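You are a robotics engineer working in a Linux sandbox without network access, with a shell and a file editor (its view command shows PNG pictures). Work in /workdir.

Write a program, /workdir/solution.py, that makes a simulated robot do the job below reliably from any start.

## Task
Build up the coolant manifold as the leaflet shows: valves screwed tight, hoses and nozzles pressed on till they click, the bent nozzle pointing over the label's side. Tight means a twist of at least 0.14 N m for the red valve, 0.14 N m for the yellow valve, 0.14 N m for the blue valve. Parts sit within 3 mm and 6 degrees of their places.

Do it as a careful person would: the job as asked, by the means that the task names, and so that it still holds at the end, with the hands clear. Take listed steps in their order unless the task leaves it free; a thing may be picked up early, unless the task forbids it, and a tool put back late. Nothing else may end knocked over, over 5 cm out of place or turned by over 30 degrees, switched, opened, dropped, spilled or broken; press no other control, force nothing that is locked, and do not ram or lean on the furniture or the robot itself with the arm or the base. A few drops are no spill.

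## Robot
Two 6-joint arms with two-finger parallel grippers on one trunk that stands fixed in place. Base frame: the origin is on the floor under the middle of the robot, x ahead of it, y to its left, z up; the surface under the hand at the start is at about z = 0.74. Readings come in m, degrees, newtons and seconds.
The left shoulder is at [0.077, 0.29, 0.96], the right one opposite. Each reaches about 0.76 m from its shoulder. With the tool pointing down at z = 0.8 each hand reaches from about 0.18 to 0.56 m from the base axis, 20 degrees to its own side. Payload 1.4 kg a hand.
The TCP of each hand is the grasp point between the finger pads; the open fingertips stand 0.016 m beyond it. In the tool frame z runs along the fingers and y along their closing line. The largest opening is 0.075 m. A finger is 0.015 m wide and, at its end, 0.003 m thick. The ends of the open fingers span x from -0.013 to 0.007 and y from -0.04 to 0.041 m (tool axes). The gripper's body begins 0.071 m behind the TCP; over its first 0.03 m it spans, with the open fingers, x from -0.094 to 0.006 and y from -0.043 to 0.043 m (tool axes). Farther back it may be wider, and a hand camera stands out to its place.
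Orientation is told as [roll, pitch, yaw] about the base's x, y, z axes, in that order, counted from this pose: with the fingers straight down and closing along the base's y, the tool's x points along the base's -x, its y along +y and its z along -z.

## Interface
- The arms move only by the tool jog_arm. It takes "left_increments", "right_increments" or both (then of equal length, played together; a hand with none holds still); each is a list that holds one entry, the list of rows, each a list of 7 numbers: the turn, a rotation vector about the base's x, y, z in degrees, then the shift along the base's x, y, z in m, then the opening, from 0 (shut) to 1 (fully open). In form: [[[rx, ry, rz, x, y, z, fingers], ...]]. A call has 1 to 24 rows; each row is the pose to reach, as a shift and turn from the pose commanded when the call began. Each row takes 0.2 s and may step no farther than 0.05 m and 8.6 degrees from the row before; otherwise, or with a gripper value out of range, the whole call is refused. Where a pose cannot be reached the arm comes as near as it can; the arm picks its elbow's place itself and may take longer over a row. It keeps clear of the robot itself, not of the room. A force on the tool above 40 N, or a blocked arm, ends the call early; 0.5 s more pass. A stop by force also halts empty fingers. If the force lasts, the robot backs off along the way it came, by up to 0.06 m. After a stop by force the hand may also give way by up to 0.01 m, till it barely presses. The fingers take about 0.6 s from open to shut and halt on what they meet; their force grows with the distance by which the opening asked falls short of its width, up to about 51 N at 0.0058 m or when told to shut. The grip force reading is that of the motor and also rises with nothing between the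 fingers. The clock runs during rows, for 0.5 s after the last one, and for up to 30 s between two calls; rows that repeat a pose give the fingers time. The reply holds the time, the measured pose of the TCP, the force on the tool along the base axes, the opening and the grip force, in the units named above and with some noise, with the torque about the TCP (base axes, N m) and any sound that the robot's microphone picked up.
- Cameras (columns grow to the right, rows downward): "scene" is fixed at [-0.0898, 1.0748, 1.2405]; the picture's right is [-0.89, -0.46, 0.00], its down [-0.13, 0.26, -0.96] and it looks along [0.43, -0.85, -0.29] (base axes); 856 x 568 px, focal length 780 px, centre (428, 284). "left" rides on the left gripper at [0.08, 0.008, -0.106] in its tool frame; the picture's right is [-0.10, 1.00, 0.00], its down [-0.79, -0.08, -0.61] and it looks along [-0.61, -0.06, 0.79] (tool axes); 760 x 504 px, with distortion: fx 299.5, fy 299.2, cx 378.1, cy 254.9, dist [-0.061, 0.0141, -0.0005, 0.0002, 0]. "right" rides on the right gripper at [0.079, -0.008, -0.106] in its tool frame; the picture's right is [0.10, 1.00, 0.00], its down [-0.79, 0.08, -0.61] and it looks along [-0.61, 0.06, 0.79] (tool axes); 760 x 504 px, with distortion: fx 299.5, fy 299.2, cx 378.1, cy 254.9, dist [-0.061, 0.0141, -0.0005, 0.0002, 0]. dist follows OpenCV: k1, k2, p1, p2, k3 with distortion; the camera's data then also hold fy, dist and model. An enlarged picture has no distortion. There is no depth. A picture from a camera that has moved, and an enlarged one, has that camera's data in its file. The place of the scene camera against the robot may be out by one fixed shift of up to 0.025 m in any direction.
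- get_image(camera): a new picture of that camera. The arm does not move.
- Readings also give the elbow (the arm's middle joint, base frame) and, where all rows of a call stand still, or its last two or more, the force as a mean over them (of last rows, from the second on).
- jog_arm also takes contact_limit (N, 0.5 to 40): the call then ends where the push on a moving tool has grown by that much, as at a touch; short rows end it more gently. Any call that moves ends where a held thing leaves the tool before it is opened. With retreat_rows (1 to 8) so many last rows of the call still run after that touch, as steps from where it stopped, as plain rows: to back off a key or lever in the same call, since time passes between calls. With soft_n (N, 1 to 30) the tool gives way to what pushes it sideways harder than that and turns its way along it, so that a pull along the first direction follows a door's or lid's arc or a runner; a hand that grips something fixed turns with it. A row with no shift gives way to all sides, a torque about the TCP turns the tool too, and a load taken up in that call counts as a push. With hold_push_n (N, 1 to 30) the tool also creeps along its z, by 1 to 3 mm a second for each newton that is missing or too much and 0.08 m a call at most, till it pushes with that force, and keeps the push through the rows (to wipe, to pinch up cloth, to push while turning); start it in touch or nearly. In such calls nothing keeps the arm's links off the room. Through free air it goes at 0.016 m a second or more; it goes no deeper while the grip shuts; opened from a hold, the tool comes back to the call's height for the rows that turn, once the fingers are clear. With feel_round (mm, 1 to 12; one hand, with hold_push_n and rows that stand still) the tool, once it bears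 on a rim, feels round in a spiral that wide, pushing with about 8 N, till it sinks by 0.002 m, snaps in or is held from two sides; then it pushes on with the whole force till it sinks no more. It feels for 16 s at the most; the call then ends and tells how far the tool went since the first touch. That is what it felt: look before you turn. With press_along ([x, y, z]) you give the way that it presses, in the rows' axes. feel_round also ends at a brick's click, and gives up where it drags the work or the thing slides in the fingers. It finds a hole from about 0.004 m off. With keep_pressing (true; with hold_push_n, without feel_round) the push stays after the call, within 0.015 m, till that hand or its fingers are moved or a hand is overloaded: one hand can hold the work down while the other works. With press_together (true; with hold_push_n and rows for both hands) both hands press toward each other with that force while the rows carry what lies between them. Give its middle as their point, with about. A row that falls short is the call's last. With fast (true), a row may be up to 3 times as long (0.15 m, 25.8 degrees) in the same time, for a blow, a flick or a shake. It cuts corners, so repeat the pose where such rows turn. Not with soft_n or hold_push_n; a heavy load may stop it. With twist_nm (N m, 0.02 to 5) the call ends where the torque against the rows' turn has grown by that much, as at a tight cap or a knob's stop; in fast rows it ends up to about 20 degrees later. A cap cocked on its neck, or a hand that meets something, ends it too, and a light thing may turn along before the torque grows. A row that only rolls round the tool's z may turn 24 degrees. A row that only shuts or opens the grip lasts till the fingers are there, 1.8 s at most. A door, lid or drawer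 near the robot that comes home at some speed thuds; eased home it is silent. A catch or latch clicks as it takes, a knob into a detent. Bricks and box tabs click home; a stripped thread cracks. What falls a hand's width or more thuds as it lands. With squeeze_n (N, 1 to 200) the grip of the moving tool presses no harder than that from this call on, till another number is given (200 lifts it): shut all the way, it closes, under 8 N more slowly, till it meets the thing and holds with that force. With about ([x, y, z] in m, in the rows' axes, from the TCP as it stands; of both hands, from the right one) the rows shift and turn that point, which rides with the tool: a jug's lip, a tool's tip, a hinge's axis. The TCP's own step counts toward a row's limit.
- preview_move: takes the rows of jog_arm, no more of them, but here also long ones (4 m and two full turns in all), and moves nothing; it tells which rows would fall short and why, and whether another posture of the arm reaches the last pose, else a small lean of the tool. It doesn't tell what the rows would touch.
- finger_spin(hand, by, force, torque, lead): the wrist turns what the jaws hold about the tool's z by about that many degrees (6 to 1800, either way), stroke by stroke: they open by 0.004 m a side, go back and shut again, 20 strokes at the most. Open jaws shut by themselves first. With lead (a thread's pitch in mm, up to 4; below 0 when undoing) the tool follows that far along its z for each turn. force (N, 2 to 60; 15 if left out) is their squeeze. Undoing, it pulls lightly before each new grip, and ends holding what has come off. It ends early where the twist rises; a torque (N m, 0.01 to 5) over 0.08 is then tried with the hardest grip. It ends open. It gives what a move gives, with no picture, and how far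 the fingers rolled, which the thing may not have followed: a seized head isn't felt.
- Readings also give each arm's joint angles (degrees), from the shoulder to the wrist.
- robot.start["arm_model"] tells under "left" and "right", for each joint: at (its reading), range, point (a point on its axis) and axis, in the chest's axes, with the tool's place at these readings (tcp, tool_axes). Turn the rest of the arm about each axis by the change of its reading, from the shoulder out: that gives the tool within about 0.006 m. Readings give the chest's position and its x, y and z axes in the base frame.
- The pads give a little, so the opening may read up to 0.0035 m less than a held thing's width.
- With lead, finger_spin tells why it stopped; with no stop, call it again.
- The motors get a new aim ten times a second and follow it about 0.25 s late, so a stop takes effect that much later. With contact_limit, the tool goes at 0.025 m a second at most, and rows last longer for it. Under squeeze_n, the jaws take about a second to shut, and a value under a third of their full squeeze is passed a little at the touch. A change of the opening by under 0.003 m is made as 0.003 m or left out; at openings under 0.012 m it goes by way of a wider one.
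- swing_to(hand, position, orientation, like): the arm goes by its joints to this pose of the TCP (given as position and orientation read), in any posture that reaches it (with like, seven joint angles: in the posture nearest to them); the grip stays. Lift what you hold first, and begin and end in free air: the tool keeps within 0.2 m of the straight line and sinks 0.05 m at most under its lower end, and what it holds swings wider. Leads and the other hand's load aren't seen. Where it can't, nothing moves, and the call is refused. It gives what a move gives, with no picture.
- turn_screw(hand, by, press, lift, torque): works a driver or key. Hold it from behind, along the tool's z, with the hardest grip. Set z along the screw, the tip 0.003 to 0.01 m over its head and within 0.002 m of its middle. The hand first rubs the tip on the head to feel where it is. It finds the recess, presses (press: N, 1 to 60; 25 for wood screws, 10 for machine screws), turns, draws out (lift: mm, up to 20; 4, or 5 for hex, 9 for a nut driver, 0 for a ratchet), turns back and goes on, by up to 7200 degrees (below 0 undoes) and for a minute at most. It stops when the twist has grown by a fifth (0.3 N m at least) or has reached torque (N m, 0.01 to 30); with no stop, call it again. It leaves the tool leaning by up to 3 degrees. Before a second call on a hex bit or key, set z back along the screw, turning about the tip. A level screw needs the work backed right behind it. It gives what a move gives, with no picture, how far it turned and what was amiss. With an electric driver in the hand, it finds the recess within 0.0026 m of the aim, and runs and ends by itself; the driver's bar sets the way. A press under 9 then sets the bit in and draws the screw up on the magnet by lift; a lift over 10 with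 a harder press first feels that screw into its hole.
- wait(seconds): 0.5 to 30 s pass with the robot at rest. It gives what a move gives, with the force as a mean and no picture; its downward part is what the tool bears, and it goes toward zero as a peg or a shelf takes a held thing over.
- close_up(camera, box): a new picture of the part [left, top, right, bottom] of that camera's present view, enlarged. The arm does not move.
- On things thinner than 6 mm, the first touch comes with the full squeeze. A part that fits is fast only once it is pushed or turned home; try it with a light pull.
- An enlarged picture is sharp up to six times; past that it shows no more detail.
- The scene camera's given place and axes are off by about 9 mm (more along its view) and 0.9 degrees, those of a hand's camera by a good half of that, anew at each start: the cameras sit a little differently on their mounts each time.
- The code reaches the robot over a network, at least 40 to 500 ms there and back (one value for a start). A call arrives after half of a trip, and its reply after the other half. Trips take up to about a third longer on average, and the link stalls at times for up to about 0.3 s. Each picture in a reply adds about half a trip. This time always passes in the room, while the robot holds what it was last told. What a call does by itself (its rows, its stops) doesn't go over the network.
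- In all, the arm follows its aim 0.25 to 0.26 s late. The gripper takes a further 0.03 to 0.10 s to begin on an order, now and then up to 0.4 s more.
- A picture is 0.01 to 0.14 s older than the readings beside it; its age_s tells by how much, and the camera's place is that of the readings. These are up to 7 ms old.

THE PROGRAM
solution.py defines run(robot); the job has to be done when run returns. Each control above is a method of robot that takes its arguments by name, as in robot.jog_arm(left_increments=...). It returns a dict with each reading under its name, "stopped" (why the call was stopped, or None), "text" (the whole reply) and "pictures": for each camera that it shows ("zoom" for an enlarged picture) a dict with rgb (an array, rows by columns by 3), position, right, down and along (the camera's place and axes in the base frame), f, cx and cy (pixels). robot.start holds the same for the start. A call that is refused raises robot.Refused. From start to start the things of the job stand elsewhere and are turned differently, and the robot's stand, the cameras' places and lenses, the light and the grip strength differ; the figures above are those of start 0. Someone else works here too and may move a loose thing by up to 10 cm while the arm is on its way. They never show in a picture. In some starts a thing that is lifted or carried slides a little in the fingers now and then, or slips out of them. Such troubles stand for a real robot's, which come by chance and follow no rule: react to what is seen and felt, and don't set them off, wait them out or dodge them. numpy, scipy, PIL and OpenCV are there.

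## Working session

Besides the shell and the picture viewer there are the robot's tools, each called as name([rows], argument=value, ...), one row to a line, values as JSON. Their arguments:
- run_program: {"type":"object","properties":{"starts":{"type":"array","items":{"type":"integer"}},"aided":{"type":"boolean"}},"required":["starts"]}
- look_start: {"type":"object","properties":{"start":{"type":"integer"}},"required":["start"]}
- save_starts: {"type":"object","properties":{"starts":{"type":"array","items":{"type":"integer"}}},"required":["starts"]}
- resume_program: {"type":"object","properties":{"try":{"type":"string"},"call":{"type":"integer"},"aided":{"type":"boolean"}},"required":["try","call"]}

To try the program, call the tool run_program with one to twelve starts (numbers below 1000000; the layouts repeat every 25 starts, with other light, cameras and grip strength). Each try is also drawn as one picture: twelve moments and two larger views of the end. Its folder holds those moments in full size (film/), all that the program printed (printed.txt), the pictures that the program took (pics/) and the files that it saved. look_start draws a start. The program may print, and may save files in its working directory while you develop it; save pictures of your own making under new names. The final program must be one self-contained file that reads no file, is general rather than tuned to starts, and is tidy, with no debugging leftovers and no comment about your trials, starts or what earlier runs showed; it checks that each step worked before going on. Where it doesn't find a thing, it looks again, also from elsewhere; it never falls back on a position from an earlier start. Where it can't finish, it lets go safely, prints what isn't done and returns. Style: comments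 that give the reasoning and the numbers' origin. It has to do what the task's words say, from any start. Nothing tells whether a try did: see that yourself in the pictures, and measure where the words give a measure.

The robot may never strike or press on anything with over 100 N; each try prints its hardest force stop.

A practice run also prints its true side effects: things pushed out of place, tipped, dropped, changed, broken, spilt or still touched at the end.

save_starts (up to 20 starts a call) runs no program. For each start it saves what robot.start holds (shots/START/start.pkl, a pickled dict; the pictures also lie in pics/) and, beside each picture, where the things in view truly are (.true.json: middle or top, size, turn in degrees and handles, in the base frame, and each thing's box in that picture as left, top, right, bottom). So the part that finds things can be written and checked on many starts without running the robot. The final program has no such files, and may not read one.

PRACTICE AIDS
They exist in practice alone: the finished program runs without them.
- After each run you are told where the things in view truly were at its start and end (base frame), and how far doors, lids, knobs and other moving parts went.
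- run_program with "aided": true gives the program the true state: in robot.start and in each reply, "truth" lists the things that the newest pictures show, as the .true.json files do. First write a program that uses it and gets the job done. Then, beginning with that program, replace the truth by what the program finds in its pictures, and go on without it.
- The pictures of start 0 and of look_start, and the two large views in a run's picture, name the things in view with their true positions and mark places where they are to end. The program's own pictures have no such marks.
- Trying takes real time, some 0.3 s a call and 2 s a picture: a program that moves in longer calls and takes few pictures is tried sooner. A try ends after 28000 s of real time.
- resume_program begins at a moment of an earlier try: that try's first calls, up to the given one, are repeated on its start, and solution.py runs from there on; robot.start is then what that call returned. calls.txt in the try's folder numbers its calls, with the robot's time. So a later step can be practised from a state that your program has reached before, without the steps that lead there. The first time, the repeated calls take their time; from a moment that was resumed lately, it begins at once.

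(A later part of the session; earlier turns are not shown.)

```bash
cd /workdir/dev; cat plan.py job.py hands.py dbg.py x1.py x4.py b.sh mk.py
```

```text
from world import *
#BEGIN
PAD = -0.003
TIP_CORNERS = np.array([[x, side, 0.016] for x in (-0.011, 0.006) for side in (-1, 1)])
HOLDS = {'valve': (36, 17), 'hose': (20.5, 36.5, 8, 52.5, 68.5), 'nozzle': (8.5,)}


THREAD, SOCKET = 0.009, 0.0115
COLUMNS = [list(column) for column in zip(VALVES, HOSES, NOZZLES)]


def column_of(kind):
    return next(column for column in COLUMNS if kind in column)


def grid(*ranges):
    return [axis.ravel().astype(float) for axis in np.meshgrid(*ranges, indexing='ij')]


def about_z(degrees):
    return pose(rot(np.multiply.outer(degrees, UP)))


def width_of(kind, height):
    return 0.0278 if kind.family == 'valve' and height < 0.034 else 0.0248 if kind.family == 'valve' else 0.022


def balls_of(kind, H):
    """A part at H in the tool frame, as balls along its axis."""
    z = np.linspace(0.009, kind.length - 0.007, 6)
    radius = np.interp(z / kind.length, [0, 0.6, 1], [0.014 if kind.family == 'valve' else 0.011, 0.012, 0.016 if kind.name == 'fan nozzle' else 0.008])
    return np.c_[apply(H, np.outer(z, UP)), radius]


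def padded(balls, extra=0.006):
    """The body of the hand and the camera get a wider berth than the fingers, whose place is better known."""
    return balls + np.outer(ramp(-balls[:, 2], 0.0, 0.09) * extra, [0, 0, 0, 1])


class Grasps:
    """Ways to take a part at pose T: the fingers close across its axis, which crosses the middle of their pads."""

    def __init__(self, kind, T):
        down = -T[2, :3]
        foot = apply(T, kind.points)[:, 2].min()
        floor = self.floor = TABLE if foot > TABLE + 0.005 else 0.3 * TABLE + 0.7 * foot
        heights = [h / 1000 for h in HOLDS[kind.family] if h < kind.length * 1000 - 15]
        if abs(down[2]) < 0.7:
            tilt, flip, lean, height = grid(np.arange(-24, 25, 6), (0, 1), np.arange(45, 156, 5), heights)
            heading, lean = np.degrees(np.arctan2(down[1], down[0])) + tilt + 180 * flip, lean * (1 - 2 * flip)
        else:
            heading, lean, height = grid(np.arange(0, 360, 10), np.arange(-20, 71, 5), heights)
        R = rot(np.outer(heading, UP)) @ rot(np.outer(lean, [0, -1, 0])) @ DOWN
        width = np.array([width_of(kind, h) for h in height])
        corners = TIP_CORNERS * np.c_[np.ones_like(width), width / 2 + 0.008, np.ones_like(width)][:, None] - [PAD, 0, 0]
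        up = R.swapaxes(1, 2) @ T[2, :3]
        lowest = T[2, 3] + height * T[2, 2] + np.einsum('nij,nj->ni', corners, up).min(1) - floor
        depth = np.maximum(0.004, (0.0012 - lowest) / np.maximum(-up[:, 2], 0.05))
        G = pose(R, np.outer(height, UP) - np.einsum('nij,nj->ni', R, np.c_[np.full_like(depth, PAD), 0 * depth, depth]))
        keep = depth < 0.0135
        if not kind.round:
            keep &= ~self.pinches(kind, G)
        self.kind, self.T = kind, T
        self.G, self.lean, self.height, self.depth, self.width = G[keep], lean[keep], height[keep], depth[keep], width[keep]

    @staticmethod
    def pinches(kind, G):
        """Whether a finger would meet the blade or the spout before it meets the socket."""
        points = ([[x, s * y, z] for x in (-3, 3) for s in (-1, 1) for y, z in ((11.5, 32), (13.5, 36), (16, 40), (15.6, 43))]
                  if kind.colour == 'yellow' else [[-x, y, z] for x in (12, 17, 21.7) for y in (-4, 4) for z in (26, 33)])
        P = apply(inv(G), np.array(points) / 1000) * 1000
        covered = (P[..., 2] < 17) & (P[..., 0] < 7) & (P[..., 0] > -12 - (16 - P[..., 2]) * 83 / 87)
        return (covered & (np.abs(P[..., 1]) > 11)).any(1)

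    def rate(self, world, arm):
        """A cost for each grasp by this arm (infinite where it won't do), and the gap to come in with."""
        tool = self.T @ self.G
        q, margin = arm.ik(np.stack([tool, shifted(tool, 0.045 * UP)]))
        margin = margin.min(0)
        cost, gap = np.full(len(tool), np.inf), self.width + 0.014
        for width in set(self.width):
            pick = np.nonzero((self.width == width) & (margin > 2))[0]
            for play, penalty in ((0.014, 0.0), (0.008, 4.0)):
                balls = padded(hand_balls(width + play))
                room = np.minimum(world.clearance(tool[pick], balls, [self.kind], floor=False),
                                  world.clearance(shifted(tool[pick], 0.02 * UP), balls, [self.kind], floor=False))
                low = (apply(tool[pick], balls[:, :3])[..., 2] - balls[:, 3] - self.floor).min(-1)
                value = np.where((room > 0.0005) & (low > -0.001), penalty + 15 * ramp(room, 0.007, 0.0) ** 2, np.inf)
                better = value < cost[pick]
                cost[pick[better]], gap[pick[better]] = value[better], width + play
        cost += 12 * ramp(margin, 14, 2) ** 2 + 0.012 * np.degrees(np.arcsin(tool[:, 2, 1] * (abs(self.T[2, 2]) < 0.7))) ** 2
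        return cost + 6 * ramp(self.depth, 0.009, 0.0135) ** 2, gap


def seat_of(kind, world):
    """Where the part belongs, in the manifold's frame."""
    column = column_of(kind)
    below = column[:column.index(kind)]
    if not below:
        return pose(p=PORTS[kind.colour] - THREAD * UP)
    return world.built[below[-1]] @ pose(p=(below[-1].length - SOCKET) * UP)


def fitting(world, arm, kind, G, seat):
    """The cost of the best way for this arm to bring a part held by G (several) onto its seat, and the part's turn then."""
    turns = np.arange(0, 360, 10.0) if kind.round else np.array([0.0, 180.0] if kind.colour == 'yellow' else [0.0])
    tool = (seat @ about_z(turns))[None] @ G[:, None]
    q, margin = arm.ik(np.stack([tool, shifted(tool, 0.04 * UP)]))
    margin = margin.min(0)
    lever = np.linalg.norm((fk(arm.hand, q[0])[2] - seat[:3, 3])[..., :2], axis=-1)
    cost = np.where(margin > 3, 12 * ramp(margin, 18, 3) ** 2 + 60 * lever + 0.02 * np.abs(q[0, ..., 5]), np.inf)
    ok = np.isfinite(cost)
    room = world.clearance(tool[ok], padded(hand_balls(0.036)), [kind] + column_of(kind))
    cost[ok] += np.where(room > 0.002, 15 * ramp(room, 0.015, 0.002) ** 2, np.inf)
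    return cost.min(1), turns[cost.argmin(1)]


def turning(world, arm, kind, T):
    """The grasp from above on a standing valve that allows the longest stroke: its lean and the headings at its ends."""
    leans, headings = np.arange(10, 56, 5.0), np.arange(-170, 171, 5.0)
    lean, heading = grid(leans, headings)
    tool = T @ about_z(heading) @ grasp(lean, 0.040, 0.005)
    q, margin = arm.ik(tool)
    ok = (margin > 8) & (np.abs(q[:, 4]) < 60)
    ok[ok] = world.clearance(tool[ok], padded(hand_balls(0.038)), [kind]) > 0.004
    best = (0, 0, 0, 0)
    for lean, row in zip(leans, ok.reshape(len(leans), -1)):
        edges = np.flatnonzero(np.diff(np.r_[0, row, 0])).reshape(-1, 2)
        for first, last in edges:
            best = max(best, (headings[last - 1] - headings[first] - 0.8 * lean, lean, headings[last - 1], headings[first]))
    return best


def grasp(lean, height, depth):
    """The tool's pose in a part's frame when the axis, at this height, lies this deep between the pads."""
    R = rot(np.multiply.outer(lean, [0, -1.0, 0])) @ DOWN
    return pose(R, height * UP - R @ [PAD, 0, depth])
from plan import *
from scipy.optimize import linear_sum_assignment
#BEGIN
from scipy.optimize import linear_sum_assignment
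RING_POINTS = np.vstack([points for points, _ in RINGS])


class Trouble(Exception):
    """A step did not work; the part is looked for again and the step begun anew."""


class Job:
    def __init__(self, robot):
        self.latest = dict(robot.start)
        self.arms = [Arm(robot, hand, self.latest) for hand in SIDE]
        self.calibration = Calibration(self.arms)
        self.world = World(self.calibration)
        self.held = {}

    # ---------------------------------------------------------------- moving
    def balls(self, arm):
        balls = padded(hand_balls(arm.gap))
        return np.vstack([balls] + [balls_of(kind, H) for kind, H in self.held.items()])

    def park(self, arm):
        home = PARK * [SIDE[arm.hand], 1, 1, 1, 1, 1]
        if np.abs(arm.q - home).max() > 12:
            arm.follow(self.world.route(arm, home, self.balls(arm)) if self.calibration.place is not None else [home])

    def travel(self, arm, q, hold=2):
        for other in self.arms:
            if other is not arm:
                self.park(other)
        for _ in range(3):
            reply = arm.follow(self.world.route(arm, q, self.balls(arm)), hold=hold)
            if not reply['stopped']:
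                return
            note('travel stopped', reply['stopped'])
        raise Trouble('the arm was stopped on its way: %s' % reply['stopped'])

    # ---------------------------------------------------------------- looking round
    def calibrate(self, arm):
        """Five enlarged pictures of the rings, from postures as unlike each other as can be."""
        rng, n = np.random.default_rng(0), 4000
        R = (rot(np.outer(rng.uniform(-80, 80, n), UP)) @ rot(np.outer(rng.uniform(-35, 35, n), [1, 0, 0]))
             @ rot(np.outer(rng.uniform(-10, 60, n), [0, -1, 0])) @ DOWN)
        camera = self.world.manifold[:3, 3] + 0.035 * UP - (R @ unit([-0.25, 0, 1])) * rng.uniform(0.24, 0.34, (n, 1))
        T = pose(R, camera - R @ arm.mount[:3, 3])
        q, margin = arm.ik(T)
        q = q[(margin > 12) & (q[:, 2] > 45) & (T[:, 2, 3] > 0.93) & (camera[:, 2] > 0.92) & (T[:, 0, 3] > 0.27)]
        used = [sighting[0] for sighting in self.calibration.sightings[arm]] + [arm.q]
        for _ in range(5):
            used.append(q[np.linalg.norm(q[:, None] - np.array(used), axis=2).min(1).argmax()])
        for q in sorted(used[-5:], key=lambda q: q[5]):
            arm.follow([q], hold=3)
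            view = arm.look(apply(self.world.manifold, RING_POINTS), 0.03 if len(self.calibration.sightings[arm]) < 3 else 0.015)
            rings = find_rings(view)
            if rings:
                self.calibration.add(view, *rings)

    def survey(self):
        views = []
        for arm in self.arms[::-1]:
            arm.anchor(PARK * [SIDE[arm.hand], 1, 1, 1, 1, 1])
        for arm in self.arms:
            self.park(self.arms[arm is self.arms[0]])
            side, own = SIDE[arm.hand], []
            for p, heading, lean in SURVEY:
                arm.follow([ik(arm.hand, tool_pose(np.multiply(p, [1, side, 1]), heading * side, lean))[0]], hold=3)
                own.append(arm.look())
                rings = find_rings(own[-1])
                if rings:
                    self.calibration.add(own[-1], *rings)
            arm.tips = find_tips(own)
            if self.calibration.place is None:
                raise Trouble('the manifold was not found')
            self.calibrate(arm)
            views += own
        self.take_stock(views)

    def fixed_mask(self, view, pixels=2):
        return grown(silhouette(view, self.world.fixed_body(), inv(view.camera) @ self.world.manifold), pixels)

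    def take_stock(self, views):
        """Group the sightings by place, give each kind of part the place that fits it best, and map all else."""
        kinds = [kind for kind in KINDS if kind not in self.world.built]
        places = []
        for view in views:
            for seen in find_parts(view, kinds, view.hidden | self.fixed_mask(view)):
                if seen.cover > 0.4 and seen.edges > 0.4:
                    near = [place for place in places if place[0].kind.colour == seen.kind.colour
                            and np.linalg.norm((place[0].middle - seen.middle)[:2]) < 0.03]
                    near[0].append(seen) if near else places.append([seen])
        worth = np.array([[sum(seen.worth * (1 if seen.kind is kind else 0.3 * (seen.kind.colour == kind.colour)) for seen in place)
                           for place in places] for kind in kinds]).reshape(len(kinds), -1)
        self.world.loose = {}
        for i, j in zip(*linear_sum_assignment(-np.sqrt(worth))):
            if worth[i, j] > 0:
                best = max(places[j], key=lambda seen: seen.worth * (1 + 3 * (seen.kind is kinds[i])))
                self.world.loose[kinds[i]] = best.pose @ pose(p=best.kind.middle - kinds[i].middle)
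        for view in views:
            known = self.fixed_mask(view, 0)
            for kind, T in self.world.loose.items():
                known |= silhouette(view, kind.body, inv(view.camera) @ T)
            self.world.clutter.add(view, grown(known, 3) | grown(view.hidden, 3))
from job import *
#BEGIN
class Hands(Job):
    def sight(self, arm, kind, T, border=0.012):
        """Measure a loose part in an enlarged picture of where it should be."""
        view = arm.look(apply(T, kind.points), border)
        hidden = view.hidden | self.fixed_mask(view)
        seen = refine(kind, view, inv(view.camera) @ T, hidden, degrees=6, metres=0.004, deep=0.003, first=5)
        show('sight', view, [(kind.body, seen.X)], hidden)
        note('sight', kind.name, seen.good, np.round([seen.cover, seen.edges, seen.visible], 2), np.round(1000 * (seen.middle - apply(T, kind.middle)), 1))
        return seen

    def pick(self, arm, kind, choose):
        """Take the part by the grasp that choose(T) gives for it; returns its pose in the tool's frame."""
        T = self.world.loose[kind]
        G, gap, width = choose(T)
        arm.opening = min(1.0, (gap + 0.02) / 0.075)
        over = shifted(T @ G, 0.045 * UP)
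        self.travel(arm, arm.ik(over)[0], hold=3)
        for attempt in range(3):
            seen = self.sight(arm, kind, T)
            if not seen.good:
                raise Trouble('the %s is not where it was' % kind.name)
            T = self.world.loose[kind] = seen.pose
            G, gap, width = choose(T, arm.tool)
            over = shifted(T @ G, 0.03 * UP)
            off = departure(arm.tool, shifted(T @ G, 0.045 * UP))
            if np.linalg.norm(off[3:]) < 0.018 and np.linalg.norm(off[:3]) < 0.2:
                break
            arm.line(shifted(T @ G, 0.045 * UP), hold=3)
        arm.opening = gap / 0.075
        for height, tolerance, tries in ((0.02, 0.003, 2), (0.007, 0.003, 1), (0.0, 0.0013, 2)):
            arm.settle(shifted(T @ G, height * UP), tolerance=tolerance, tries=tries)
            note('down', np.round(1000 * arm.miss(shifted(T @ G, height * UP)), 1), self.latest['stopped'], arm.force)
        H = inv(arm.tool) @ T
        arm.grip(0.0, rows=3)
        note('shut', arm.gap, width, self.latest[arm.hand + '_gripper_force'], arm.force)
        self.held = {kind: H}
        del self.world.loose[kind]
        arm.line(shifted(arm.tool, 0.06 * UP), step=0.012, hold=2)
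        note('lifted', arm.gap, self.latest['stopped'])
        return self.feel(arm, kind, arm.look(apply(arm.tool @ H, kind.points), 0.008))

    def feel(self, arm, kind, view, degrees=5, metres=0.003):
        """Measure how the part sits in the fingers. They hold its axis in the plane midway between them."""
        H = self.held[kind]
        axis = unit(H[:3, 2] * [1, 0, 1])
        H = pose(Rotation.align_vectors([axis], [H[:3, 2]])[0].as_matrix() @ H[:3, :3], H[:3, 3] * [1, 0, 1])
        across = H[1, :3]
        free = np.eye(3) - np.outer(across, across)
        prior = np.zeros((6, 6))
        prior[:3, :3] = np.radians(degrees) ** 2 * np.outer(across, across) + np.radians(1.0) ** 2 * free
        prior[2, 2] = np.radians(0.01 if kind.round else 6) ** 2
        prior[3:, 3:] = metres ** 2 * free + 0.0007 ** 2 * np.outer(across, across)
        X = inv(arm.mount) @ H
        per_mm = view.f[0] / apply(X, kind.middle)[2] / 1000
        reaches = [max(3, round(mm * per_mm)) for mm in (4, 3, 2, 1.2, 0.7, 0.4, 0)]
        hidden = self.behind_fingers(view, kind, H)
        X, covariance, share = fit([(view, hidden)], kind.body, X, prior, reaches)
        show('held', view, [(kind.body, X)], hidden)
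        note('held', kind.name, round(share, 2), np.round(1000 * departure(H, arm.mount @ X), 1), np.round(1000 * np.sqrt(np.diag(covariance)), 1))
        self.held[kind] = arm.mount @ X
        return share

    @staticmethod
    def behind_fingers(view, kind, H):
        return silhouette(view, gripper(view.gap, 0.5), inv(view.arm.mount))

    def aim(self, arm, kind, seat):
        """One enlarged picture of the held part and of what it goes onto; returns the manifold's pose as this arm sees it."""
        M = self.world.manifold
        target = apply(M @ seat, lathe([(-25, 16), (10, 16)], 8))
        view = arm.look(np.vstack([target, apply(arm.tool @ self.held[kind], kind.points)]), 0.008)
        self.feel(arm, kind, view, 3, 0.002)
        hidden = grown(view.hidden | silhouette(view, kind.body, inv(arm.mount) @ self.held[kind]), 3)
        centre = pose(p=seat[:3, 3])
        X = inv(view.camera) @ M @ centre
        per_mm = view.f[0] / X[2, 3] / 1000
        body = placed([piece for piece in self.world.fixed_body() if piece[1]], inv(centre))
        X1, covariance, share = fit([(view, hidden)], body, Patch(view, X[:3, 3], hidden).match(body, X, 8)[1], spread(0.8, 0.003),
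                                    [max(3, round(mm * per_mm)) for mm in (3, 2, 1.2, 0.7, 0.4, 0)], X)
        show('aim', view, [(body, X1)], hidden)
        note('aim', round(share, 2), np.round(1000 * departure(X, X1), 1), np.round(1000 * np.sqrt(np.diag(covariance)), 1))
        return view.camera @ X1 @ inv(centre)

    def plan_direct(self, kind, arms, T, near=None):
        grasps, seat, best = Grasps(kind, T), self.world.manifold @ seat_of(kind, self.world), None
        for arm in arms:
            cost, gap = grasps.rate(self.world, arm)
            cost[np.abs(grasps.height - HOLDS[kind.family][0] / 1000) > 1e-6] = np.inf
            cost += 0.2 * np.abs(grasps.lean) + 25 * (grasps.lean < 0)
            if near is not None:
                cost += 0.15 * np.linalg.norm(rotvec((T @ grasps.G)[:, :3, :3] @ near[:3, :3].T), axis=1)
            order = [i for i in np.argsort(cost)[:30] if np.isfinite(cost[i])]
            if order:
                total = cost[order] + fitting(self.world, arm, kind, grasps.G[order], seat)[0]
                i = order[total.argmin()]
                if best is None or total.min() < best[0]:
                    best = total.min(), arm, grasps.G[i], gap[i], grasps.width[i], grasps.lean[i]
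        return best

    def gauge(self, arm, kind, guess):
        """Measure a part that stands on the manifold; returns its pose in the manifold's frame and the manifold's own."""
        M = self.world.manifold
        view = arm.look(np.vstack([apply(M @ guess, kind.points), apply(M @ guess, lathe([(-15, 16)], 8))]), 0.008)
        centre = pose(p=guess[:3, 3])
        X = inv(view.camera) @ M @ centre
        per_mm = view.f[0] / X[2, 3] / 1000
        reaches = [max(3, round(mm * per_mm)) for mm in (3, 2, 1.2, 0.7, 0.4, 0)]
        Xp, _, share = fit([(view, view.hidden)], kind.body, inv(view.camera) @ M @ guess, spread([2, 2, 0.01 if kind.round else 10], 0.003), reaches[:1] + reaches)
        hidden = grown(view.hidden | silhouette(view, kind.body, Xp), 3)
        body = placed([piece for piece in self.world.fixed_body() if piece[1]], inv(centre))
        X1, covariance, share2 = fit([(view, hidden)], body, X, spread(0.8, 0.003), reaches)
        show('gauge', view, [(body, X1), (kind.body, Xp)], view.hidden)
        T = centre @ inv(X1) @ Xp
        note('gauge', np.round([share, share2], 2), np.round(1000 * departure(guess, T), 1))
        return T, view.camera @ X1 @ inv(centre)
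#BEGIN
import os, sys, io, traceback
np.set_printoptions(precision=2, suppress=True, linewidth=200)
OUT = open('out.txt', 'w'); STATE = dict(n=0, t=0.0, pics=0)
def note(*a):
    print('[%d %.0fs]' % (STATE['n'], STATE['t']), *a, file=OUT); OUT.flush()
def show(tag, view, items, hidden=None):
    img = view.rgb.astype('u1').copy()
    if hidden is not None:
        img[cv2.morphologyEx(hidden, cv2.MORPH_GRADIENT, np.ones((2, 2), 'u1')) > 0] = (255, 255, 255)
    for body, X in items: overlay(view, body, X, hidden, img)
    cv2.putText(img, '%d %s' % (STATE['n'], tag), (8, 24), 0, 0.8, (255, 255, 0), 2)
    cv2.imwrite('v%03d_%s.jpg' % (STATE['n'], tag), img[..., ::-1])
    pickle.dump(dict(hand=view.arm.hand, gap=view.gap, way=view.way, read=view.read, jpg=cv2.imencode('.jpg', view.rgb.astype('u1'), [cv2.IMWRITE_JPEG_QUALITY, 97])[1], f=view.f, centre=view.centre, dist=view.dist,
                     items=[X for _, X in items], errors=view.arm.errors), open('d%03d_%s.pkl' % (STATE['n'], tag), 'wb'))
class Rec:
    def __init__(s, robot): s.robot, s.start, s.Refused = robot, robot.start, robot.Refused; s.log = open('replies.txt', 'w')
    def __getattr__(s, name):
        f = getattr(s.robot, name)
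        def g(**k):
            r = f(**k)
            if name != 'preview_move': STATE['n'] += 1
            STATE['t'] = r.get('time', STATE['t'])
            print('###', STATE['n'], name, {a: b for a, b in k.items() if 'increments' not in a}, '\n', r.get('text'), file=s.log); s.log.flush()
            return r
        return g
class P(pickle.Pickler):
    def persistent_id(s, o):
        if isinstance(o, Kind): return ('kind', KINDS.index(o))
        if isinstance(o, Rec): return ('robot', 0)
        if isinstance(o, np.ndarray) and o.ndim == 3 and o.size > 500000 and o.shape[2] != 4: return ('none', 0)
def checkpoint(job, name, **extra):
    with open('ck_%s.pkl' % name, 'wb') as f:
        P(f).dump(dict(state=dict(STATE), job=job.__dict__, **extra))
    note('checkpoint', name)
def restore(cls, robot, path):
    class U(pickle.Unpickler):
        def persistent_load(s, i): return KINDS[i[1]] if i[0] == 'kind' else robot if i[0] == 'robot' else None
        def find_class(s, m, n): return globals()[n] if n in globals() and not m.startswith(('numpy', 'builtins')) else super().find_class(m, n)
    d = U(open(path, 'rb')).load(); STATE.update(d.pop('state'))
    job = cls.__new__(cls); job.__dict__.update(d.pop('job'))
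    job.world.clutter.distances = None; job.world.clutter.grid = Clutter().grid
    return job, d
import types
_m = types.ModuleType('devsol'); sys.modules['devsol'] = _m
for _n, _c in list(globals().items()):
    if isinstance(_c, type) and _c.__module__ == __name__: _c.__module__ = 'devsol'; setattr(_m, _n, _c)
def run(robot):
    try: go(Rec(robot))
    except Exception: note(traceback.format_exc())
def go(robot):
    J=Hands(robot); J.survey(); checkpoint(J,'survey')
    plans=[(J.plan_direct(k,J.arms,J.world.loose[k]),k) for k in VALVES]
    for p,k in plans: note(k.name,p and (p[0],p[1].hand,p[5]))
    p,kind=min([x for x in plans if x[0]],key=lambda x:x[0][0]); arm=p[1]
    J.pick(arm,kind,lambda T,near=None: J.plan_direct(kind,[arm],T,near)[2:5])
    checkpoint(J,'picked',kind=kind,hand=arm.hand)
    seat=seat_of(kind,J.world)
    c,turn=fitting(J.world,arm,kind,inv(J.held[kind])[None],J.world.manifold@seat); note('fitting',c,turn)
    seat=seat@about_z(turn[0])
    J.travel(arm,arm.ik(shifted(J.world.manifold@seat@inv(J.held[kind]),0.04*UP))[0],hold=1)
    M=J.world.manifold
    for h in (0.022,0.013):
        H=J.held[kind]; T=shifted(M@seat@inv(H),h*UP)
        arm.settle(T,H[:3,3],tolerance=0.003 if h>0.02 else 0.001); note('settled',1000*arm.miss(T,H[:3,3]))
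        M=J.aim(arm,kind,seat)
        note('part in seat frame',1000*departure(M@seat,arm.tool@J.held[kind]))
    checkpoint(J,'over',kind=kind,hand=arm.hand,M=M,seat=seat)
    H=J.held[kind]
    for h in (0.010,0.007,0.004,0.001,-0.002):
        T=shifted(M@seat@inv(H),h*UP); arm.settle(T,H[:3,3],tolerance=0.0008,tries=3 if h>0.009 else 1)
        note(h,'part in seat frame',1000*departure(M@seat,arm.tool@H),arm.force,arm.way,J.latest['stopped'])
    M=J.aim(arm,kind,seat); note('part in seat frame',1000*departure(M@seat,arm.tool@J.held[kind]))
    checkpoint(J,'in',kind=kind,hand=arm.hand,M=M,seat=seat)
    arm.grip(0.04,rows=3); arm.call('wait',seconds=1.0); arm.look()
CK='/workdir/runs/023_start2/ck_in.pkl'
def run(robot):
    try: go(Rec(robot))
    except Exception: note(traceback.format_exc())
def wrench(arm,p):
    r=arm.latest; F=np.array(r.get(arm.hand+'_mean force',r[arm.hand+'_force'])); t=np.array(r[arm.hand+'_torque'])
    return np.r_[arm.force,t+np.cross(arm.tool[:3,3]-p,arm.force)]
def go(robot):
    J,d=restore(Hands,robot,CK); kind=d['kind']; arm=[a for a in J.arms if a.hand==d['hand']][0]; M=d['M']; seat=d['seat']
    tool=arm.tool; arm.grip(0.038,rows=2); J.held={}
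    base=seat_of(kind,J.world)
    arm.settle(shifted(tool,0.005*UP),tolerance=0.002,tries=1)
    T,M=J.gauge(arm,kind,shifted(base,0.006*UP)); h=(T[2,3]-base[2,3])
    V=M@shifted(base,h*UP); _,lean,a,b=turning(J.world,arm,kind,V); note('turning',lean,a,b)
    G=grasp(lean,0.040,0.005); now=np.degrees(np.arctan2(*(-(inv(V)@arm.tool)[1::-1,0])));  note(now)
    at=lambda hd,dz=0: shifted(V@about_z(np.asarray(hd,float))@G,np.multiply.outer(dz,UP))
    arm.line(at(np.clip(now,b,a)))
    cur=np.clip(now,b,a)
    for n,sq in enumerate([15]*12):
        arm.follow(arm.ik(at(np.linspace(cur,a,int(abs(cur-a)/7.5)+2)))[0],hold=2)
        T,M=J.gauge(arm,kind,shifted(base,h*UP)); h=T[2,3]-base[2,3]; V=M@shifted(base,h*UP); note('HEIGHT',round(h*1000,2))
        checkpoint(J,'s%d'%n,kind=kind,hand=arm.hand,M=M,h=h)
        arm.settle(at(a),tolerance=0.0012,tries=2)
        arm.grip(0.0,rows=4,squeeze_n=sq); note('grip',arm.gap,J.latest[arm.hand+'_gripper_force'],wrench(arm,V[:3,3]))
        hs=np.linspace(a,b,4)
        for h0,h1 in zip(hs[:-1],hs[1:]):
            hd=np.linspace(h0,h1,int((h0-h1)/7.5)+2)[1:]
            r=arm.follow(arm.ik(at(hd,-0.0015-(a-hd)/360*0.002))[0],hold=1)
            note('  ',round(h1),wrench(arm,V[:3,3]),1000*departure(at(h1),arm.tool),r['stopped'],[k for k in r if 'sound' in k or 'hear' in k])
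        cur=b; arm.grip(0.038,rows=2)
#!/bin/bash
python3 /workdir/dev/mk.py kin vis shapes core calib parts world plan job hands dbg "$@" && python3 -m py_compile /workdir/solution.py && echo built
import sys
out=''
for f in sys.argv[1:]:
    s=open('/workdir/dev/'+f+'.py').read()
    if '#BEGIN' in s: s=s[s.index('#BEGIN')+6:]
    if '#STOP' in s: s=s[:s.index('#STOP')]
    out+=s+'\n'
open('/workdir/solution.py','w').write(out)
```

```bash
cd /workdir/dev; cat parts.py world.py calib.py
```

```text
from calib import *
#BEGIN
class Kind:
    """A part: its shape, and how it lies on a level top (tilt of its axis, turns about it, height of its middle)."""

    def __init__(self, name, body, colour, length, tilt, height, rolls=(0,)):
        self.name, self.body, self.colour, self.length = name, body, colour, length / 1000
        self.family = name.split()[1]
        self.round = self.family != 'nozzle' or colour == 'red'
        self.points = np.vstack([points for points, _ in body])
        self.middle = np.array([0, 0, self.length / 2])
        self.rests = [pose(rot([0, 0, heading]) @ rot([0, tilt, 0]) @ rot([0, 0, roll]), [0, 0, TABLE + height / 1000])
                      @ pose(p=-self.middle) for heading in range(0, 360, 12) for roll in rolls]
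        if self.family != 'valve':
            self.rests += [pose(rot([0, 0, heading]), [0, 0, TABLE + (0.012 if self.family == 'hose' else 0)])
                           for heading in range(0, 1 if self.round else 360, 20)]


VALVES = [Kind(colour + ' valve', valve(colour), colour, 61, 97, 13) for colour in COLOURS]
HOSES = [Kind(name + ' hose', hose(links), 'grey', 27.5 + 16 * links, 90, 11)
         for name, links in (('long', 4), ('short', 2), ('medium', 3))]
NOZZLES = [Kind('jet nozzle', nozzle('red'), 'red', 45, 104, 8), Kind('fan nozzle', nozzle('yellow'), 'yellow', 43, 104, 9),
           Kind('bent nozzle', nozzle('blue'), 'blue', 38, 100, 9.5, (105, -105))]
KINDS = VALVES + HOSES + NOZZLES
MANIFOLD = RINGS + [(block([-19.5, 19.5], [-105, 105], [0, BLOCK_TOP]), None), (block([-23.5, 23.5], [-129, 129], [0, 3]), None),
                    (block([-8, 8], [-113, -105], [6, 22]), None)]


def evidence(view, colour):
    """How much each pixel looks like this colour of part; hoses are told from paper and steel by being dark."""
    if colour != 'grey':
        return view.map(colour)
    if 'hose' not in view.maps:
        bench = np.median(view.smooth[::4, ::4, 1][view.map('bench')[::4, ::4] > 0.5].tolist() or [120])
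        view.maps['hose'] = view.map('grey') * ramp(view.smooth[..., 1] / bench, 1.3, 1.05).astype(np.float32)
    return view.maps['hose']


class Patch:
    """The surroundings of one spot, as a camera aimed straight at it would show them, at 1.25 mm a pixel."""

    def __init__(self, view, spot, hidden, half=64):
        self.view, self.spot = view, spot
        self.axes = Rotation.align_vectors([unit(spot)], [UP])[0].as_matrix()
        self.f, self.half = np.linalg.norm(spot) / 0.00125, half
        grid = np.stack(np.meshgrid(*[np.arange(-half, half + 1)] * 2), -1)
        self.uv = view.project(self.ray(grid + half))
        self.seen = (view.inside(self.uv) & (sample(hidden, self.uv) == 0)).astype(np.float32)
        self.maps = {}

    def ray(self, uv):
        return np.concatenate([(uv - self.half) / self.f, np.ones_like(uv[..., :1])], -1) @ self.axes.T

    def project(self, P):
        P = P @ self.axes
        return P[..., :2] / P[..., 2:] * self.f + self.half

    def gain(self, colour):
        """+1 where a pixel has the colour, -1 where it has not, 0 where it is hidden."""
        if colour not in self.maps:
            self.maps[colour] = (2 * sample(evidence(self.view, colour), self.uv) - 1) * self.seen
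        return self.maps[colour]

    def stencils(self, body, X):
        masks = {}
        for points, colour in sorted(body, key=lambda piece: -apply(X, piece[0].mean(0))[2]):
            uv = self.project(apply(X, points))
            for other in masks.values():
                draw(other, uv, 0)
            draw(masks.setdefault(colour or 'brass', np.zeros(self.seen.shape, np.uint8)), uv)
        return masks

    def match(self, body, X, reach):
        """Slide the body's silhouette across the line of sight to where it covers most of its colours."""
        masks = self.stencils(body, X)
        x, y, w, h = cv2.boundingRect(sum(masks.values()))
        if not w:
            return -np.inf, X
        score = sum(cv2.matchTemplate(np.pad(self.gain(colour), reach)[y:y + h + 2 * reach, x:x + w + 2 * reach],
                                      mask[y:y + h, x:x + w].astype(np.float32), cv2.TM_CCORR) for colour, mask in masks.items())
        _, best, _, at = cv2.minMaxLoc(score)
        return best, shifted(X, self.axes[:, :2] @ (np.array(at) - reach) * 0.00125)

    def judge(self, body, X):
        """Pixels explained, their share of the visible silhouette, and the share of the silhouette that is visible."""
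        masks = self.stencils(body, X)
        score = sum((self.gain(colour) * mask).sum() for colour, mask in masks.items())
        whole = sum(masks.values())
        seen = (whole * self.seen).sum()
        return score, score / max(seen, 1), seen / max(whole.sum(), 1)


class Sighting:
    def __init__(self, kind, view, X, covariance, edges, score, cover, visible):
        self.kind, self.view, self.X, self.covariance = kind, view, X, covariance
        self.edges, self.score, self.cover, self.visible = edges, score, cover, visible
        self.merit = score * (0.25 + edges)
        self.good = cover > 0.55 and edges > 0.55 and visible > 0.5

    @property
    def pose(self):
        return self.view.camera @ self.X

    @property
    def middle(self):
        return apply(self.pose, self.kind.middle)

    @property
    def worth(self):
        """How much to trust it: a well-matched part seen whole and from near counts most."""
        return (self.cover * self.edges * self.visible) ** 2 * (0.3 / np.linalg.norm(self.X[:3, 3])) ** 2


def refine(kind, view, X, hidden, degrees=8, metres=0.005, deep=0.005, first=4.0):
    """Fit the part's outline, starting from X, which is known to these degrees, and metres across and along the view."""
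    middle = apply(X, kind.middle)
    sight = X[:3, :3].T @ unit(middle)
    prior = spread([degrees, degrees, 0.01 if kind.round else degrees], metres)
    prior[3:, 3:] += np.outer(sight, sight) * (deep ** 2 - metres ** 2)
    per_mm = view.f[0] / middle[2] / 1000
    reaches = [max(3, round(mm * per_mm)) for mm in first * np.array([1, 1, 0.6, 0.4, 0.25, 0.1, 0])]
    centred = pose(p=kind.middle)
    X, covariance, edges = fit([(view, hidden)], placed(kind.body, inv(centred)), X @ centred, prior, reaches)
    X = X @ inv(centred)
    return Sighting(kind, view, X, covariance, edges, *Patch(view, middle, hidden).judge(kind.body, X))


def identify(view, uv, kinds, hidden):
    """The best of these kinds of part, lying or standing, to explain what the picture shows round this pixel."""
    C = view.camera
    patch = Patch(view, apply(inv(C), view.onto(uv, TABLE + 0.011)), hidden)
    sightings = []
    for kind in kinds:
        tries = []
        for rest in kind.rests:
            middle = apply(rest, kind.middle)
            score, X = patch.match(kind.body, inv(C) @ shifted(rest, view.onto(uv, middle[2]) - middle), 20)
            now = apply(X, kind.middle)
            X = shifted(X, now * ((middle[2] - C[2, 3]) / (C[2, :3] @ now) - 1))
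            tries.append((score, X))
        tries.sort(key=lambda entry: -entry[0])
        taken = []
        for score, X in tries:
            same = [X[:3, 2] @ Y[:3, 2] > 0.85 and (kind.round or X[:3, 0] @ Y[:3, 0] > 0.7) for Y in taken]
            if score > max(80, 0.7 * tries[0][0]) and len(taken) < 3 and not any(same):
                taken.append(X)
        sightings += [refine(kind, view, X, hidden) for X in taken]
    return max(sightings, key=lambda s: s.merit, default=None)


def grown(mask, pixels):
    return cv2.dilate(mask, cv2.getStructuringElement(cv2.MORPH_ELLIPSE, (2 * round(pixels) + 1,) * 2))


def spots(view, colour, hidden):
    """Pixels in the middle of part-sized patches of this colour that border on the bench."""
    C = view.camera
    per_mm = view.f[0] / np.linalg.norm(view.onto(view.size / 2, TABLE) - C[:3, 3]) / 1000
    mask = ((evidence(view, colour) > 0.5) & (hidden == 0)).astype(np.uint8)
    mask = cv2.morphologyEx(mask, cv2.MORPH_OPEN, np.ones((max(3, round(3 * per_mm)),) * 2, np.uint8))
    count, labels, stats, centres = cv2.connectedComponentsWithStats(mask)
    found = []
    for k in np.nonzero(stats[1:, 4] > 40)[0] + 1:
        P = view.onto(centres[k], TABLE + 0.011)
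        scale = view.f[0] / apply(inv(C), P)[2] / 1000
        if 150 < stats[k, 4] / scale ** 2 < 6000 and np.linalg.norm(P - C[:3, 3]) < 0.6:
            own = (labels == k).astype(np.uint8)
            rim = (grown(own, 5 * scale) > grown(own, 2 * scale)) & (hidden == 0)
            if rim.any() and view.map('bench')[rim].mean() > 0.3:
                found.append(centres[k])
    return found


def find_parts(view, kinds, hidden):
    found = []
    for colour in sorted({kind.colour for kind in kinds}):
        for uv in spots(view, colour, hidden):
            seen = identify(view, uv, [kind for kind in kinds if kind.colour == colour], hidden)
            if seen:
                found.append(seen)
    return found
from parts import *
#BEGIN
def solid(x, y, z, radius=0.0):
    """A box (ranges in mm) whose sides are grown by radius; with no extent in x and y it is a cylinder."""
    low, high = np.array([x, y, z], float).T / 1000
    return pose(p=(low + high) / 2), (high - low) / 2, radius / 1000


def cylinder(z0, z1, radius, y=0.0):
    return solid((0, 0), (y, y), (z0, z1), radius)


def solids_of(kind, T):
    length = kind.length * 1000
    own = {'valve': [cylinder(9, 23, 13.9), cylinder(23, 49, 12.2), cylinder(0, 61, 7)],
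           'hose': [cylinder(0, length - 16, 11), cylinder(0, length, 7)],
           'nozzle': [cylinder(0, 17, 11), cylinder(0, length, 6.5)]}[kind.family]
    if not kind.round:
        own.append(solid((0, 0), (-13, 13), (27, 43), 3) if kind.colour == 'yellow' else solid((-18, 0), (0, 0), (25, 34), 4))
    return [(T @ frame, half, radius) for frame, half, radius in own]


MANIFOLD_SOLIDS = ([solid((-19.5, 19.5), (-105, 105), (-20, BLOCK_TOP)), solid((-23.5, 23.5), (-129, 129), (-20, 3)),
                    solid((-15, 15), (-123, 123), (-20, 6)), solid((-8, 8), (-113, -105), (-20, 22))]
                   + [cylinder(0, RING_TOP, RING_RADIUS, port[1] * 1000) for port in PORTS.values()])
STAND = solid((-300, 165), (-500, 500), (0, 900))


def distance_to(solids, P):
    nearest = np.full(P.shape[:-1], 1.0)
    for frame, half, radius in solids:
        d = np.abs((P - frame[:3, 3]) @ frame[:3, :3]) - half
        across = np.hypot(np.maximum(d[..., 0], 0), np.maximum(d[..., 1], 0)) + np.minimum(np.maximum(d[..., 0], d[..., 1]), 0) - radius
        nearest = np.minimum(nearest, np.hypot(np.maximum(across, 0), np.maximum(d[..., 2], 0)) + np.minimum(np.maximum(across, d[..., 2]), 0))
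    return nearest


def hand_balls(gap):
    """The hand as balls (x, y, z, radius) in the tool frame; the fingers' balls are points on their faces."""
    balls = []
    for back in (0, 7, 15, 24, 35, 50, 70, 87):
        edge, thick = np.interp(back, [0, 35, 70], [-11, -42, -94]), 3.5 + 0.2 * back + 0.0015 * back ** 2
        for x in np.linspace(6, edge, 3 + back // 15):
            balls += [(x, side * (gap * 500 + out), 16 - back, 0) for side in (-1, 1) for out in (0, thick)]
    balls += [(x, y, -86, 18) for x in (-80, -44, -8) for y in (-30, 0, 30)]
    balls += [(-44, 0, -125, 42), (-44, 0, -175, 50), (20, 0, -122, 13), (50, 0, -118, 13), (85, 0, -112, 21)]
    return np.array(balls) / 1000


class Clutter:
    """A height map of all that stands on the bench and is neither the manifold nor a part."""
    CELL, CORNER, SHAPE = 0.0025, np.array([0.15, -0.7]), (320, 560)
    LEVELS = np.r_[0.016, 0.024, np.arange(0.035, 0.3, 0.03)]

    def __init__(self):
        self.grid = self.CORNER + self.CELL * np.stack(np.indices(self.SHAPE), -1)
        self.votes = np.zeros(self.SHAPE + (4,), np.float32)
        self.distances = None

    def add(self, view, known, weight=1.0):
        """A cell is taken where the picture shows no bench both at its foot and 10 mm over it."""
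        C = view.camera
        bench = np.maximum(view.map('bench'), known)
        level = np.median(view.smooth[::4, ::4, 1][view.map('bench')[::4, ::4] > 0.5].tolist() or [120])
        paper = view.map('wood') < 0.5
        paper = (paper & (view.smooth.min(2) > 1.15 * level)).astype(np.float32)
        free, usable = 0, 1
        for height in (0.001, 0.011):
            P = apply(inv(C), np.concatenate([self.grid, np.full(self.SHAPE + (1,), TABLE + height)], -1))
            uv = view.project(P)
            inside = view.inside(uv, 2) & (P[..., 2] > 0.55 * np.linalg.norm(P, axis=-1))
            free = np.maximum(free, inside * (sample(view.map('bench'), uv) > 0.5))
            usable = usable * inside * (sample(known, uv) == 0)
        usable = np.maximum(usable, free)
        steep = weight * usable * ((C[2, 3] - TABLE) / np.linalg.norm(P, axis=-1)) ** 4
        taken = 1 - free
        self.votes += np.stack([2 * free, taken, taken * sample(view.map('wood'), uv), taken * sample(paper, uv)], -1) * steep[..., None]
        self.distances = None

    def heights(self):
        free, taken, wood, paper = np.moveaxis(self.votes, -1, 0)
        solid_ = cv2.morphologyEx((taken > free).astype(np.uint8), cv2.MORPH_OPEN, np.ones((3, 3), np.uint8))
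        share = lambda votes: cv2.blur(votes * solid_, (9, 9)) / (cv2.blur(taken * solid_, (9, 9)) + 1e-9)
        heights = np.where(share(wood) > 0.3, 0.016, 0.035) * solid_
        heights[cv2.distanceTransform(solid_, cv2.DIST_L2, 5) * self.CELL > 0.022] += 0.008
        sheet = cv2.morphologyEx((solid_ * share(paper) > 0.3).astype(np.uint8), cv2.MORPH_OPEN, np.ones((9, 9), np.uint8))
        sheet[self.grid[..., 0] < 0.5] = 0
        behind = np.maximum.accumulate(grown(sheet, 4) & grown(solid_, 0), 0)
        return np.maximum(heights, np.minimum(1.4 * self.CELL * behind.cumsum(0), 0.29))

    def distance(self, P):
        if self.distances is None:
            heights = self.heights()
            self.distances = np.stack([cv2.distanceTransform((heights <= below).astype(np.uint8), cv2.DIST_L2, 5)
                                       for below in np.r_[0, self.LEVELS[:-1] + 1e-4]], -1) * self.CELL - self.CELL
        i, j = np.moveaxis(np.clip(np.round((P[..., :2] - self.CORNER) / self.CELL), 0, np.array(self.SHAPE) - 1).astype(int), -1, 0)
        across, over = np.minimum(self.distances[i, j], 1), (P[..., 2:] - TABLE - self.LEVELS).astype(np.float32)
        return np.where((across > 0) & (over > 0), np.hypot(across, over), np.maximum(across, over)).min(-1)


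class World:
    def __init__(self, calibration):
        self.calibration, self.clutter = calibration, Clutter()
        self.loose, self.built = {}, {}

    @property
    def manifold(self):
        return self.calibration.manifold

    def fixed_body(self):
        return MANIFOLD + [piece for kind, T in self.built.items() for piece in placed(kind.body, T)]

    def solids(self, without=()):
        M = self.manifold
        things = [(kind, M @ T) for kind, T in self.built.items()] + list(self.loose.items())
        return ([STAND] + [(M @ frame, half, radius) for frame, half, radius in MANIFOLD_SOLIDS]
                + [piece for kind, T in things if kind not in without for piece in solids_of(kind, T)])

    def distance(self, P, without=()):
        """From points to the nearest thing on the bench, or 0.06 where nothing is nearer than that."""
        nearest = np.minimum(self.clutter.distance(P), 0.11)
        flat, out = P.reshape(-1, 3), nearest.reshape(-1)
        for piece in self.solids(without):
            reach = np.abs(piece[0][:3, :3]) @ (piece[1] + [piece[2], piece[2], 0]) + 0.08
            near = np.nonzero((np.abs(flat - piece[0][:3, 3]) < reach).all(1))[0]
            out[near] = np.minimum(out[near], distance_to([piece], flat[near]))
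        return nearest

    def clearance(self, T, balls, without=(), floor=True):
        P = apply(T, balls[:, :3])
        nearest = self.distance(P, without)
        return ((np.minimum(nearest, P[..., 2] - TABLE) if floor else nearest) - balls[:, 3]).min(-1)

    def route(self, arm, goal, balls, without=()):
        """Joint waypoints to the goal that keep 30 mm from everything, except as they leave and arrive."""
        start, lift = arm.q, np.array([0, -1.0, 0, 0, 0, 0])
        high = np.array([0, -10, 95, 20, 0, 0])
        routes = [[goal]] + [[(start + goal) / 2 + angle * lift, goal] for angle in (8, 16, 26)]
        routes += [[start + a * lift, goal + b * lift, goal] for a, b in ((8, 8), (4, 18), (18, 4), (18, 18), (30, 30), (45, 45))]
        for keep in ([1, 0, 0, 0, 1, 1], [1, 0, 0, 1, 1, 1], [1, 0.5, 0.5, 0.5, 1, 1]):
            routes.append([high + keep * (start - high), high + keep * (goal - high), goal])
        best = None
        for route in routes:
            T = arm.fk(subdivide(arm.hand, [start] + route, 0.015, 6))
            room = self.clearance(T, balls, without)
            gone = np.r_[0, np.cumsum(np.linalg.norm(np.diff(T[:, :3, 3], axis=0), axis=1))]
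            needed = np.minimum(0.03, np.minimum(0.7 * room[0] + 0.15 * gone, 0.7 * room[-1] + 0.15 * (gone[-1] - gone)))
            spare = (room - needed)[1:-1].min(initial=1.0)
            if best is None or spare > best[0]:
                best = spare, route
            if spare >= 0:
                break
        return best[1]
from core import *
#BEGIN
def blobs(view, colour, least):
    count, _, stats, centres = cv2.connectedComponentsWithStats((view.map(colour) > 0.5).astype(np.uint8))
    return [(centres[k], stats[k, 4]) for k in range(1, count) if stats[k, 4] >= least]


def ring_guesses(view):
    """Poses of the manifold in the camera's frame, from pairs of spots that may be two of its rings."""
    C = view.camera
    spots = {colour: [(C[:3, :3] @ view.ray(uv), area) for uv, area in blobs(view, colour, 60)] for colour in COLOURS}
    found = []
    for one, other in itertools.combinations(COLOURS, 2):
        for (a, area_a), (b, area_b), slope in itertools.product(spots[one], spots[other], (-0.15, -0.07, 0, 0.07, 0.15)):
            normal = np.array([0, slope, 1])
            if max(a @ normal, b @ normal) > -0.1:
                continue
            A, B = -a / (a @ normal), -b / (b @ normal)
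            scale = (PORTS[one] - PORTS[other])[1] / np.linalg.norm(A - B)
            areas = np.array([area_a / (a @ normal) ** 2, area_b / (b @ normal) ** 2]) * (scale / view.f[0]) ** 2
            along = unit(A - B)
            up = unit(UP - along * along[2])
            M = pose(np.stack([np.cross(along, up), along, up], 1), C[:3, 3] + scale * A - along * PORTS[one][1] - 0.036 * up)
            if 3e-4 < areas.min() and areas.max() < 2.5e-3 and abs(M[2, 3] - TABLE) < 0.06:
                X = inv(C) @ M
                match = [sample(view.map(colour), view.project(apply(X, 0.85 * points[32:64] + 0.15 * PORTS[colour]))[None]).mean()
                         for points, colour in RINGS]
                found.append((min(match) + sum(match), X))
    return [X for match, X in sorted(found, key=lambda entry: -entry[0])[:3] if match > 2.2]


def spread(degrees, metres):
    return np.diag(np.r_[np.radians(np.broadcast_to(degrees, 3)), np.broadcast_to(metres, 3)] ** 2)


def find_rings(view):
    for X in ring_guesses(view):
        X, covariance, share = fit([(view, view.hidden)], RINGS, X, spread(8, 0.02), (12, 8, 6, 4, 3, 3, 3))
        if share > 0.75:
            return X, covariance
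    return None


def find_tips(views):
    view = views[0]
    X = inv(view.arm.read_mount)
    green = np.sort([v.rgb.sum(2) for v in views], 0)[-2]
    green = cv2.resize(green, None, fx=4, fy=4, interpolation=cv2.INTER_CUBIC)
    tips = []
    for side in (-1, 1):
        u, v = np.round(4 * view.project(apply(X, [-0.01, side * (view.gap / 2 + 0.004), -0.025]))).astype(int)
        tip = np.round(4 * view.project(apply(X, APEX * [1, side, 1] + [0, side * view.gap / 2, 0]))).astype(int)
        dark, light = np.median(green[v - 8:v + 8, u - 8:u + 8]), np.median(green[tip[1] - 160:tip[1], tip[0] - 120:tip[0] + 120])
        labels = cv2.connectedComponents((green < (dark + light) / 2).astype(np.uint8))[1]
        rows, columns = np.nonzero(labels[:, tip[0] - 120:tip[0] + 120] == labels[v, u])
        if not len(rows) or abs(rows.min() - tip[1]) > 120:
            return None
        tips.append([columns[rows < rows.min() + 6].mean() + tip[0] - 120 + 0.5, rows.min()])
    return np.array(tips) / 4 - 0.5


def departures(X0, X):
    D = inv(X0) @ X
    return np.concatenate([Rotation.from_matrix(D[:, :3, :3]).as_rotvec(), D[:, :3, 3]], 1)


class Calibration:
    def __init__(self, arms):
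        self.arms, self.place = arms, None
        self.sightings = {arm: [] for arm in arms}

    @staticmethod
    def pose_of(place):
        return pose(rot([0, 0, place[2]]), [place[0] / 1000, place[1] / 1000, TABLE])

    @property
    def manifold(self):
        return self.pose_of(self.place)

    def add(self, view, X, covariance):
        weight = np.linalg.cholesky(inv(covariance + spread([0.2, 1.0, 0.2], 0.0007)))
        self.sightings[view.arm].append((view.read, view.way, X, weight))
        if self.place is None:
            M = view.camera @ X
            self.place = np.r_[M[:2, 3] * 1000, np.degrees(np.arctan2(M[1, 0], M[0, 0]))]
        self.solve()

    def misfit(self, arm, place, errors, robust=None):
        parts = [errors / ERROR_SPREAD]
        mount = true_mount(arm.read_mount, errors)
        if arm.tips is not None:
            tips = [APEX * [1, side, 1] + [0, side * 0.0375, 0] for side in (-1, 1)]
            parts.append((arm.lens.project(apply(inv(mount), tips)) - arm.tips).ravel() / 0.7)
        if self.sightings[arm]:
            read, way, X, weight = (np.array(column) for column in zip(*self.sightings[arm]))
            expected = inv(true_tool(arm.hand, true_joints(read, way, errors), errors) @ mount) @ self.pose_of(place)
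            parts.append(np.einsum('nij,ni->nj', weight, departures(X, expected)).ravel())
        return np.concatenate(parts)

    def solve(self):
        for scale in (30, 8, 3, 3):
            H, g = 1e-6 * np.eye(33), np.zeros(33)
            for n, arm in enumerate(self.arms):
                x = np.r_[self.place, arm.errors]
                r = self.misfit(arm, x[:3], x[3:])
                J = np.stack([(self.misfit(arm, y[:3], y[3:]) - r) / 0.01 for y in x + 0.01 * np.eye(18)], 1)
                w = 1 / (1 + (r / scale) ** 2)
                count = 6 * len(self.sightings[arm])
                if count:
                    w[-count:] /= np.repeat(1 + ((r[-count:].reshape(-1, 6) ** 2).sum(1) / (3 * scale) ** 2) ** 2, 6)
                index = np.r_[0:3, 3 + 15 * n:18 + 15 * n]
                H[np.ix_(index, index)] += (J.T * w) @ J
                g[index] += (J.T * w) @ r
            step = np.linalg.solve(H, g)
            self.place = self.place - step[:3]
            for n, arm in enumerate(self.arms):
                arm.errors = arm.errors - step[3 + 15 * n:18 + 15 * n]


SURVEY = [((0.25, 0.40, 0.97), 10, 0), ((0.44, 0.38, 1.00), 5, 16), ((0.54, 0.30, 1.02), 0, 30),
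          ((0.50, 0.07, 1.01), -15, 31), ((0.40, 0.06, 0.97), -10, 14), ((0.28, 0.08, 0.96), -25, 0)]
```

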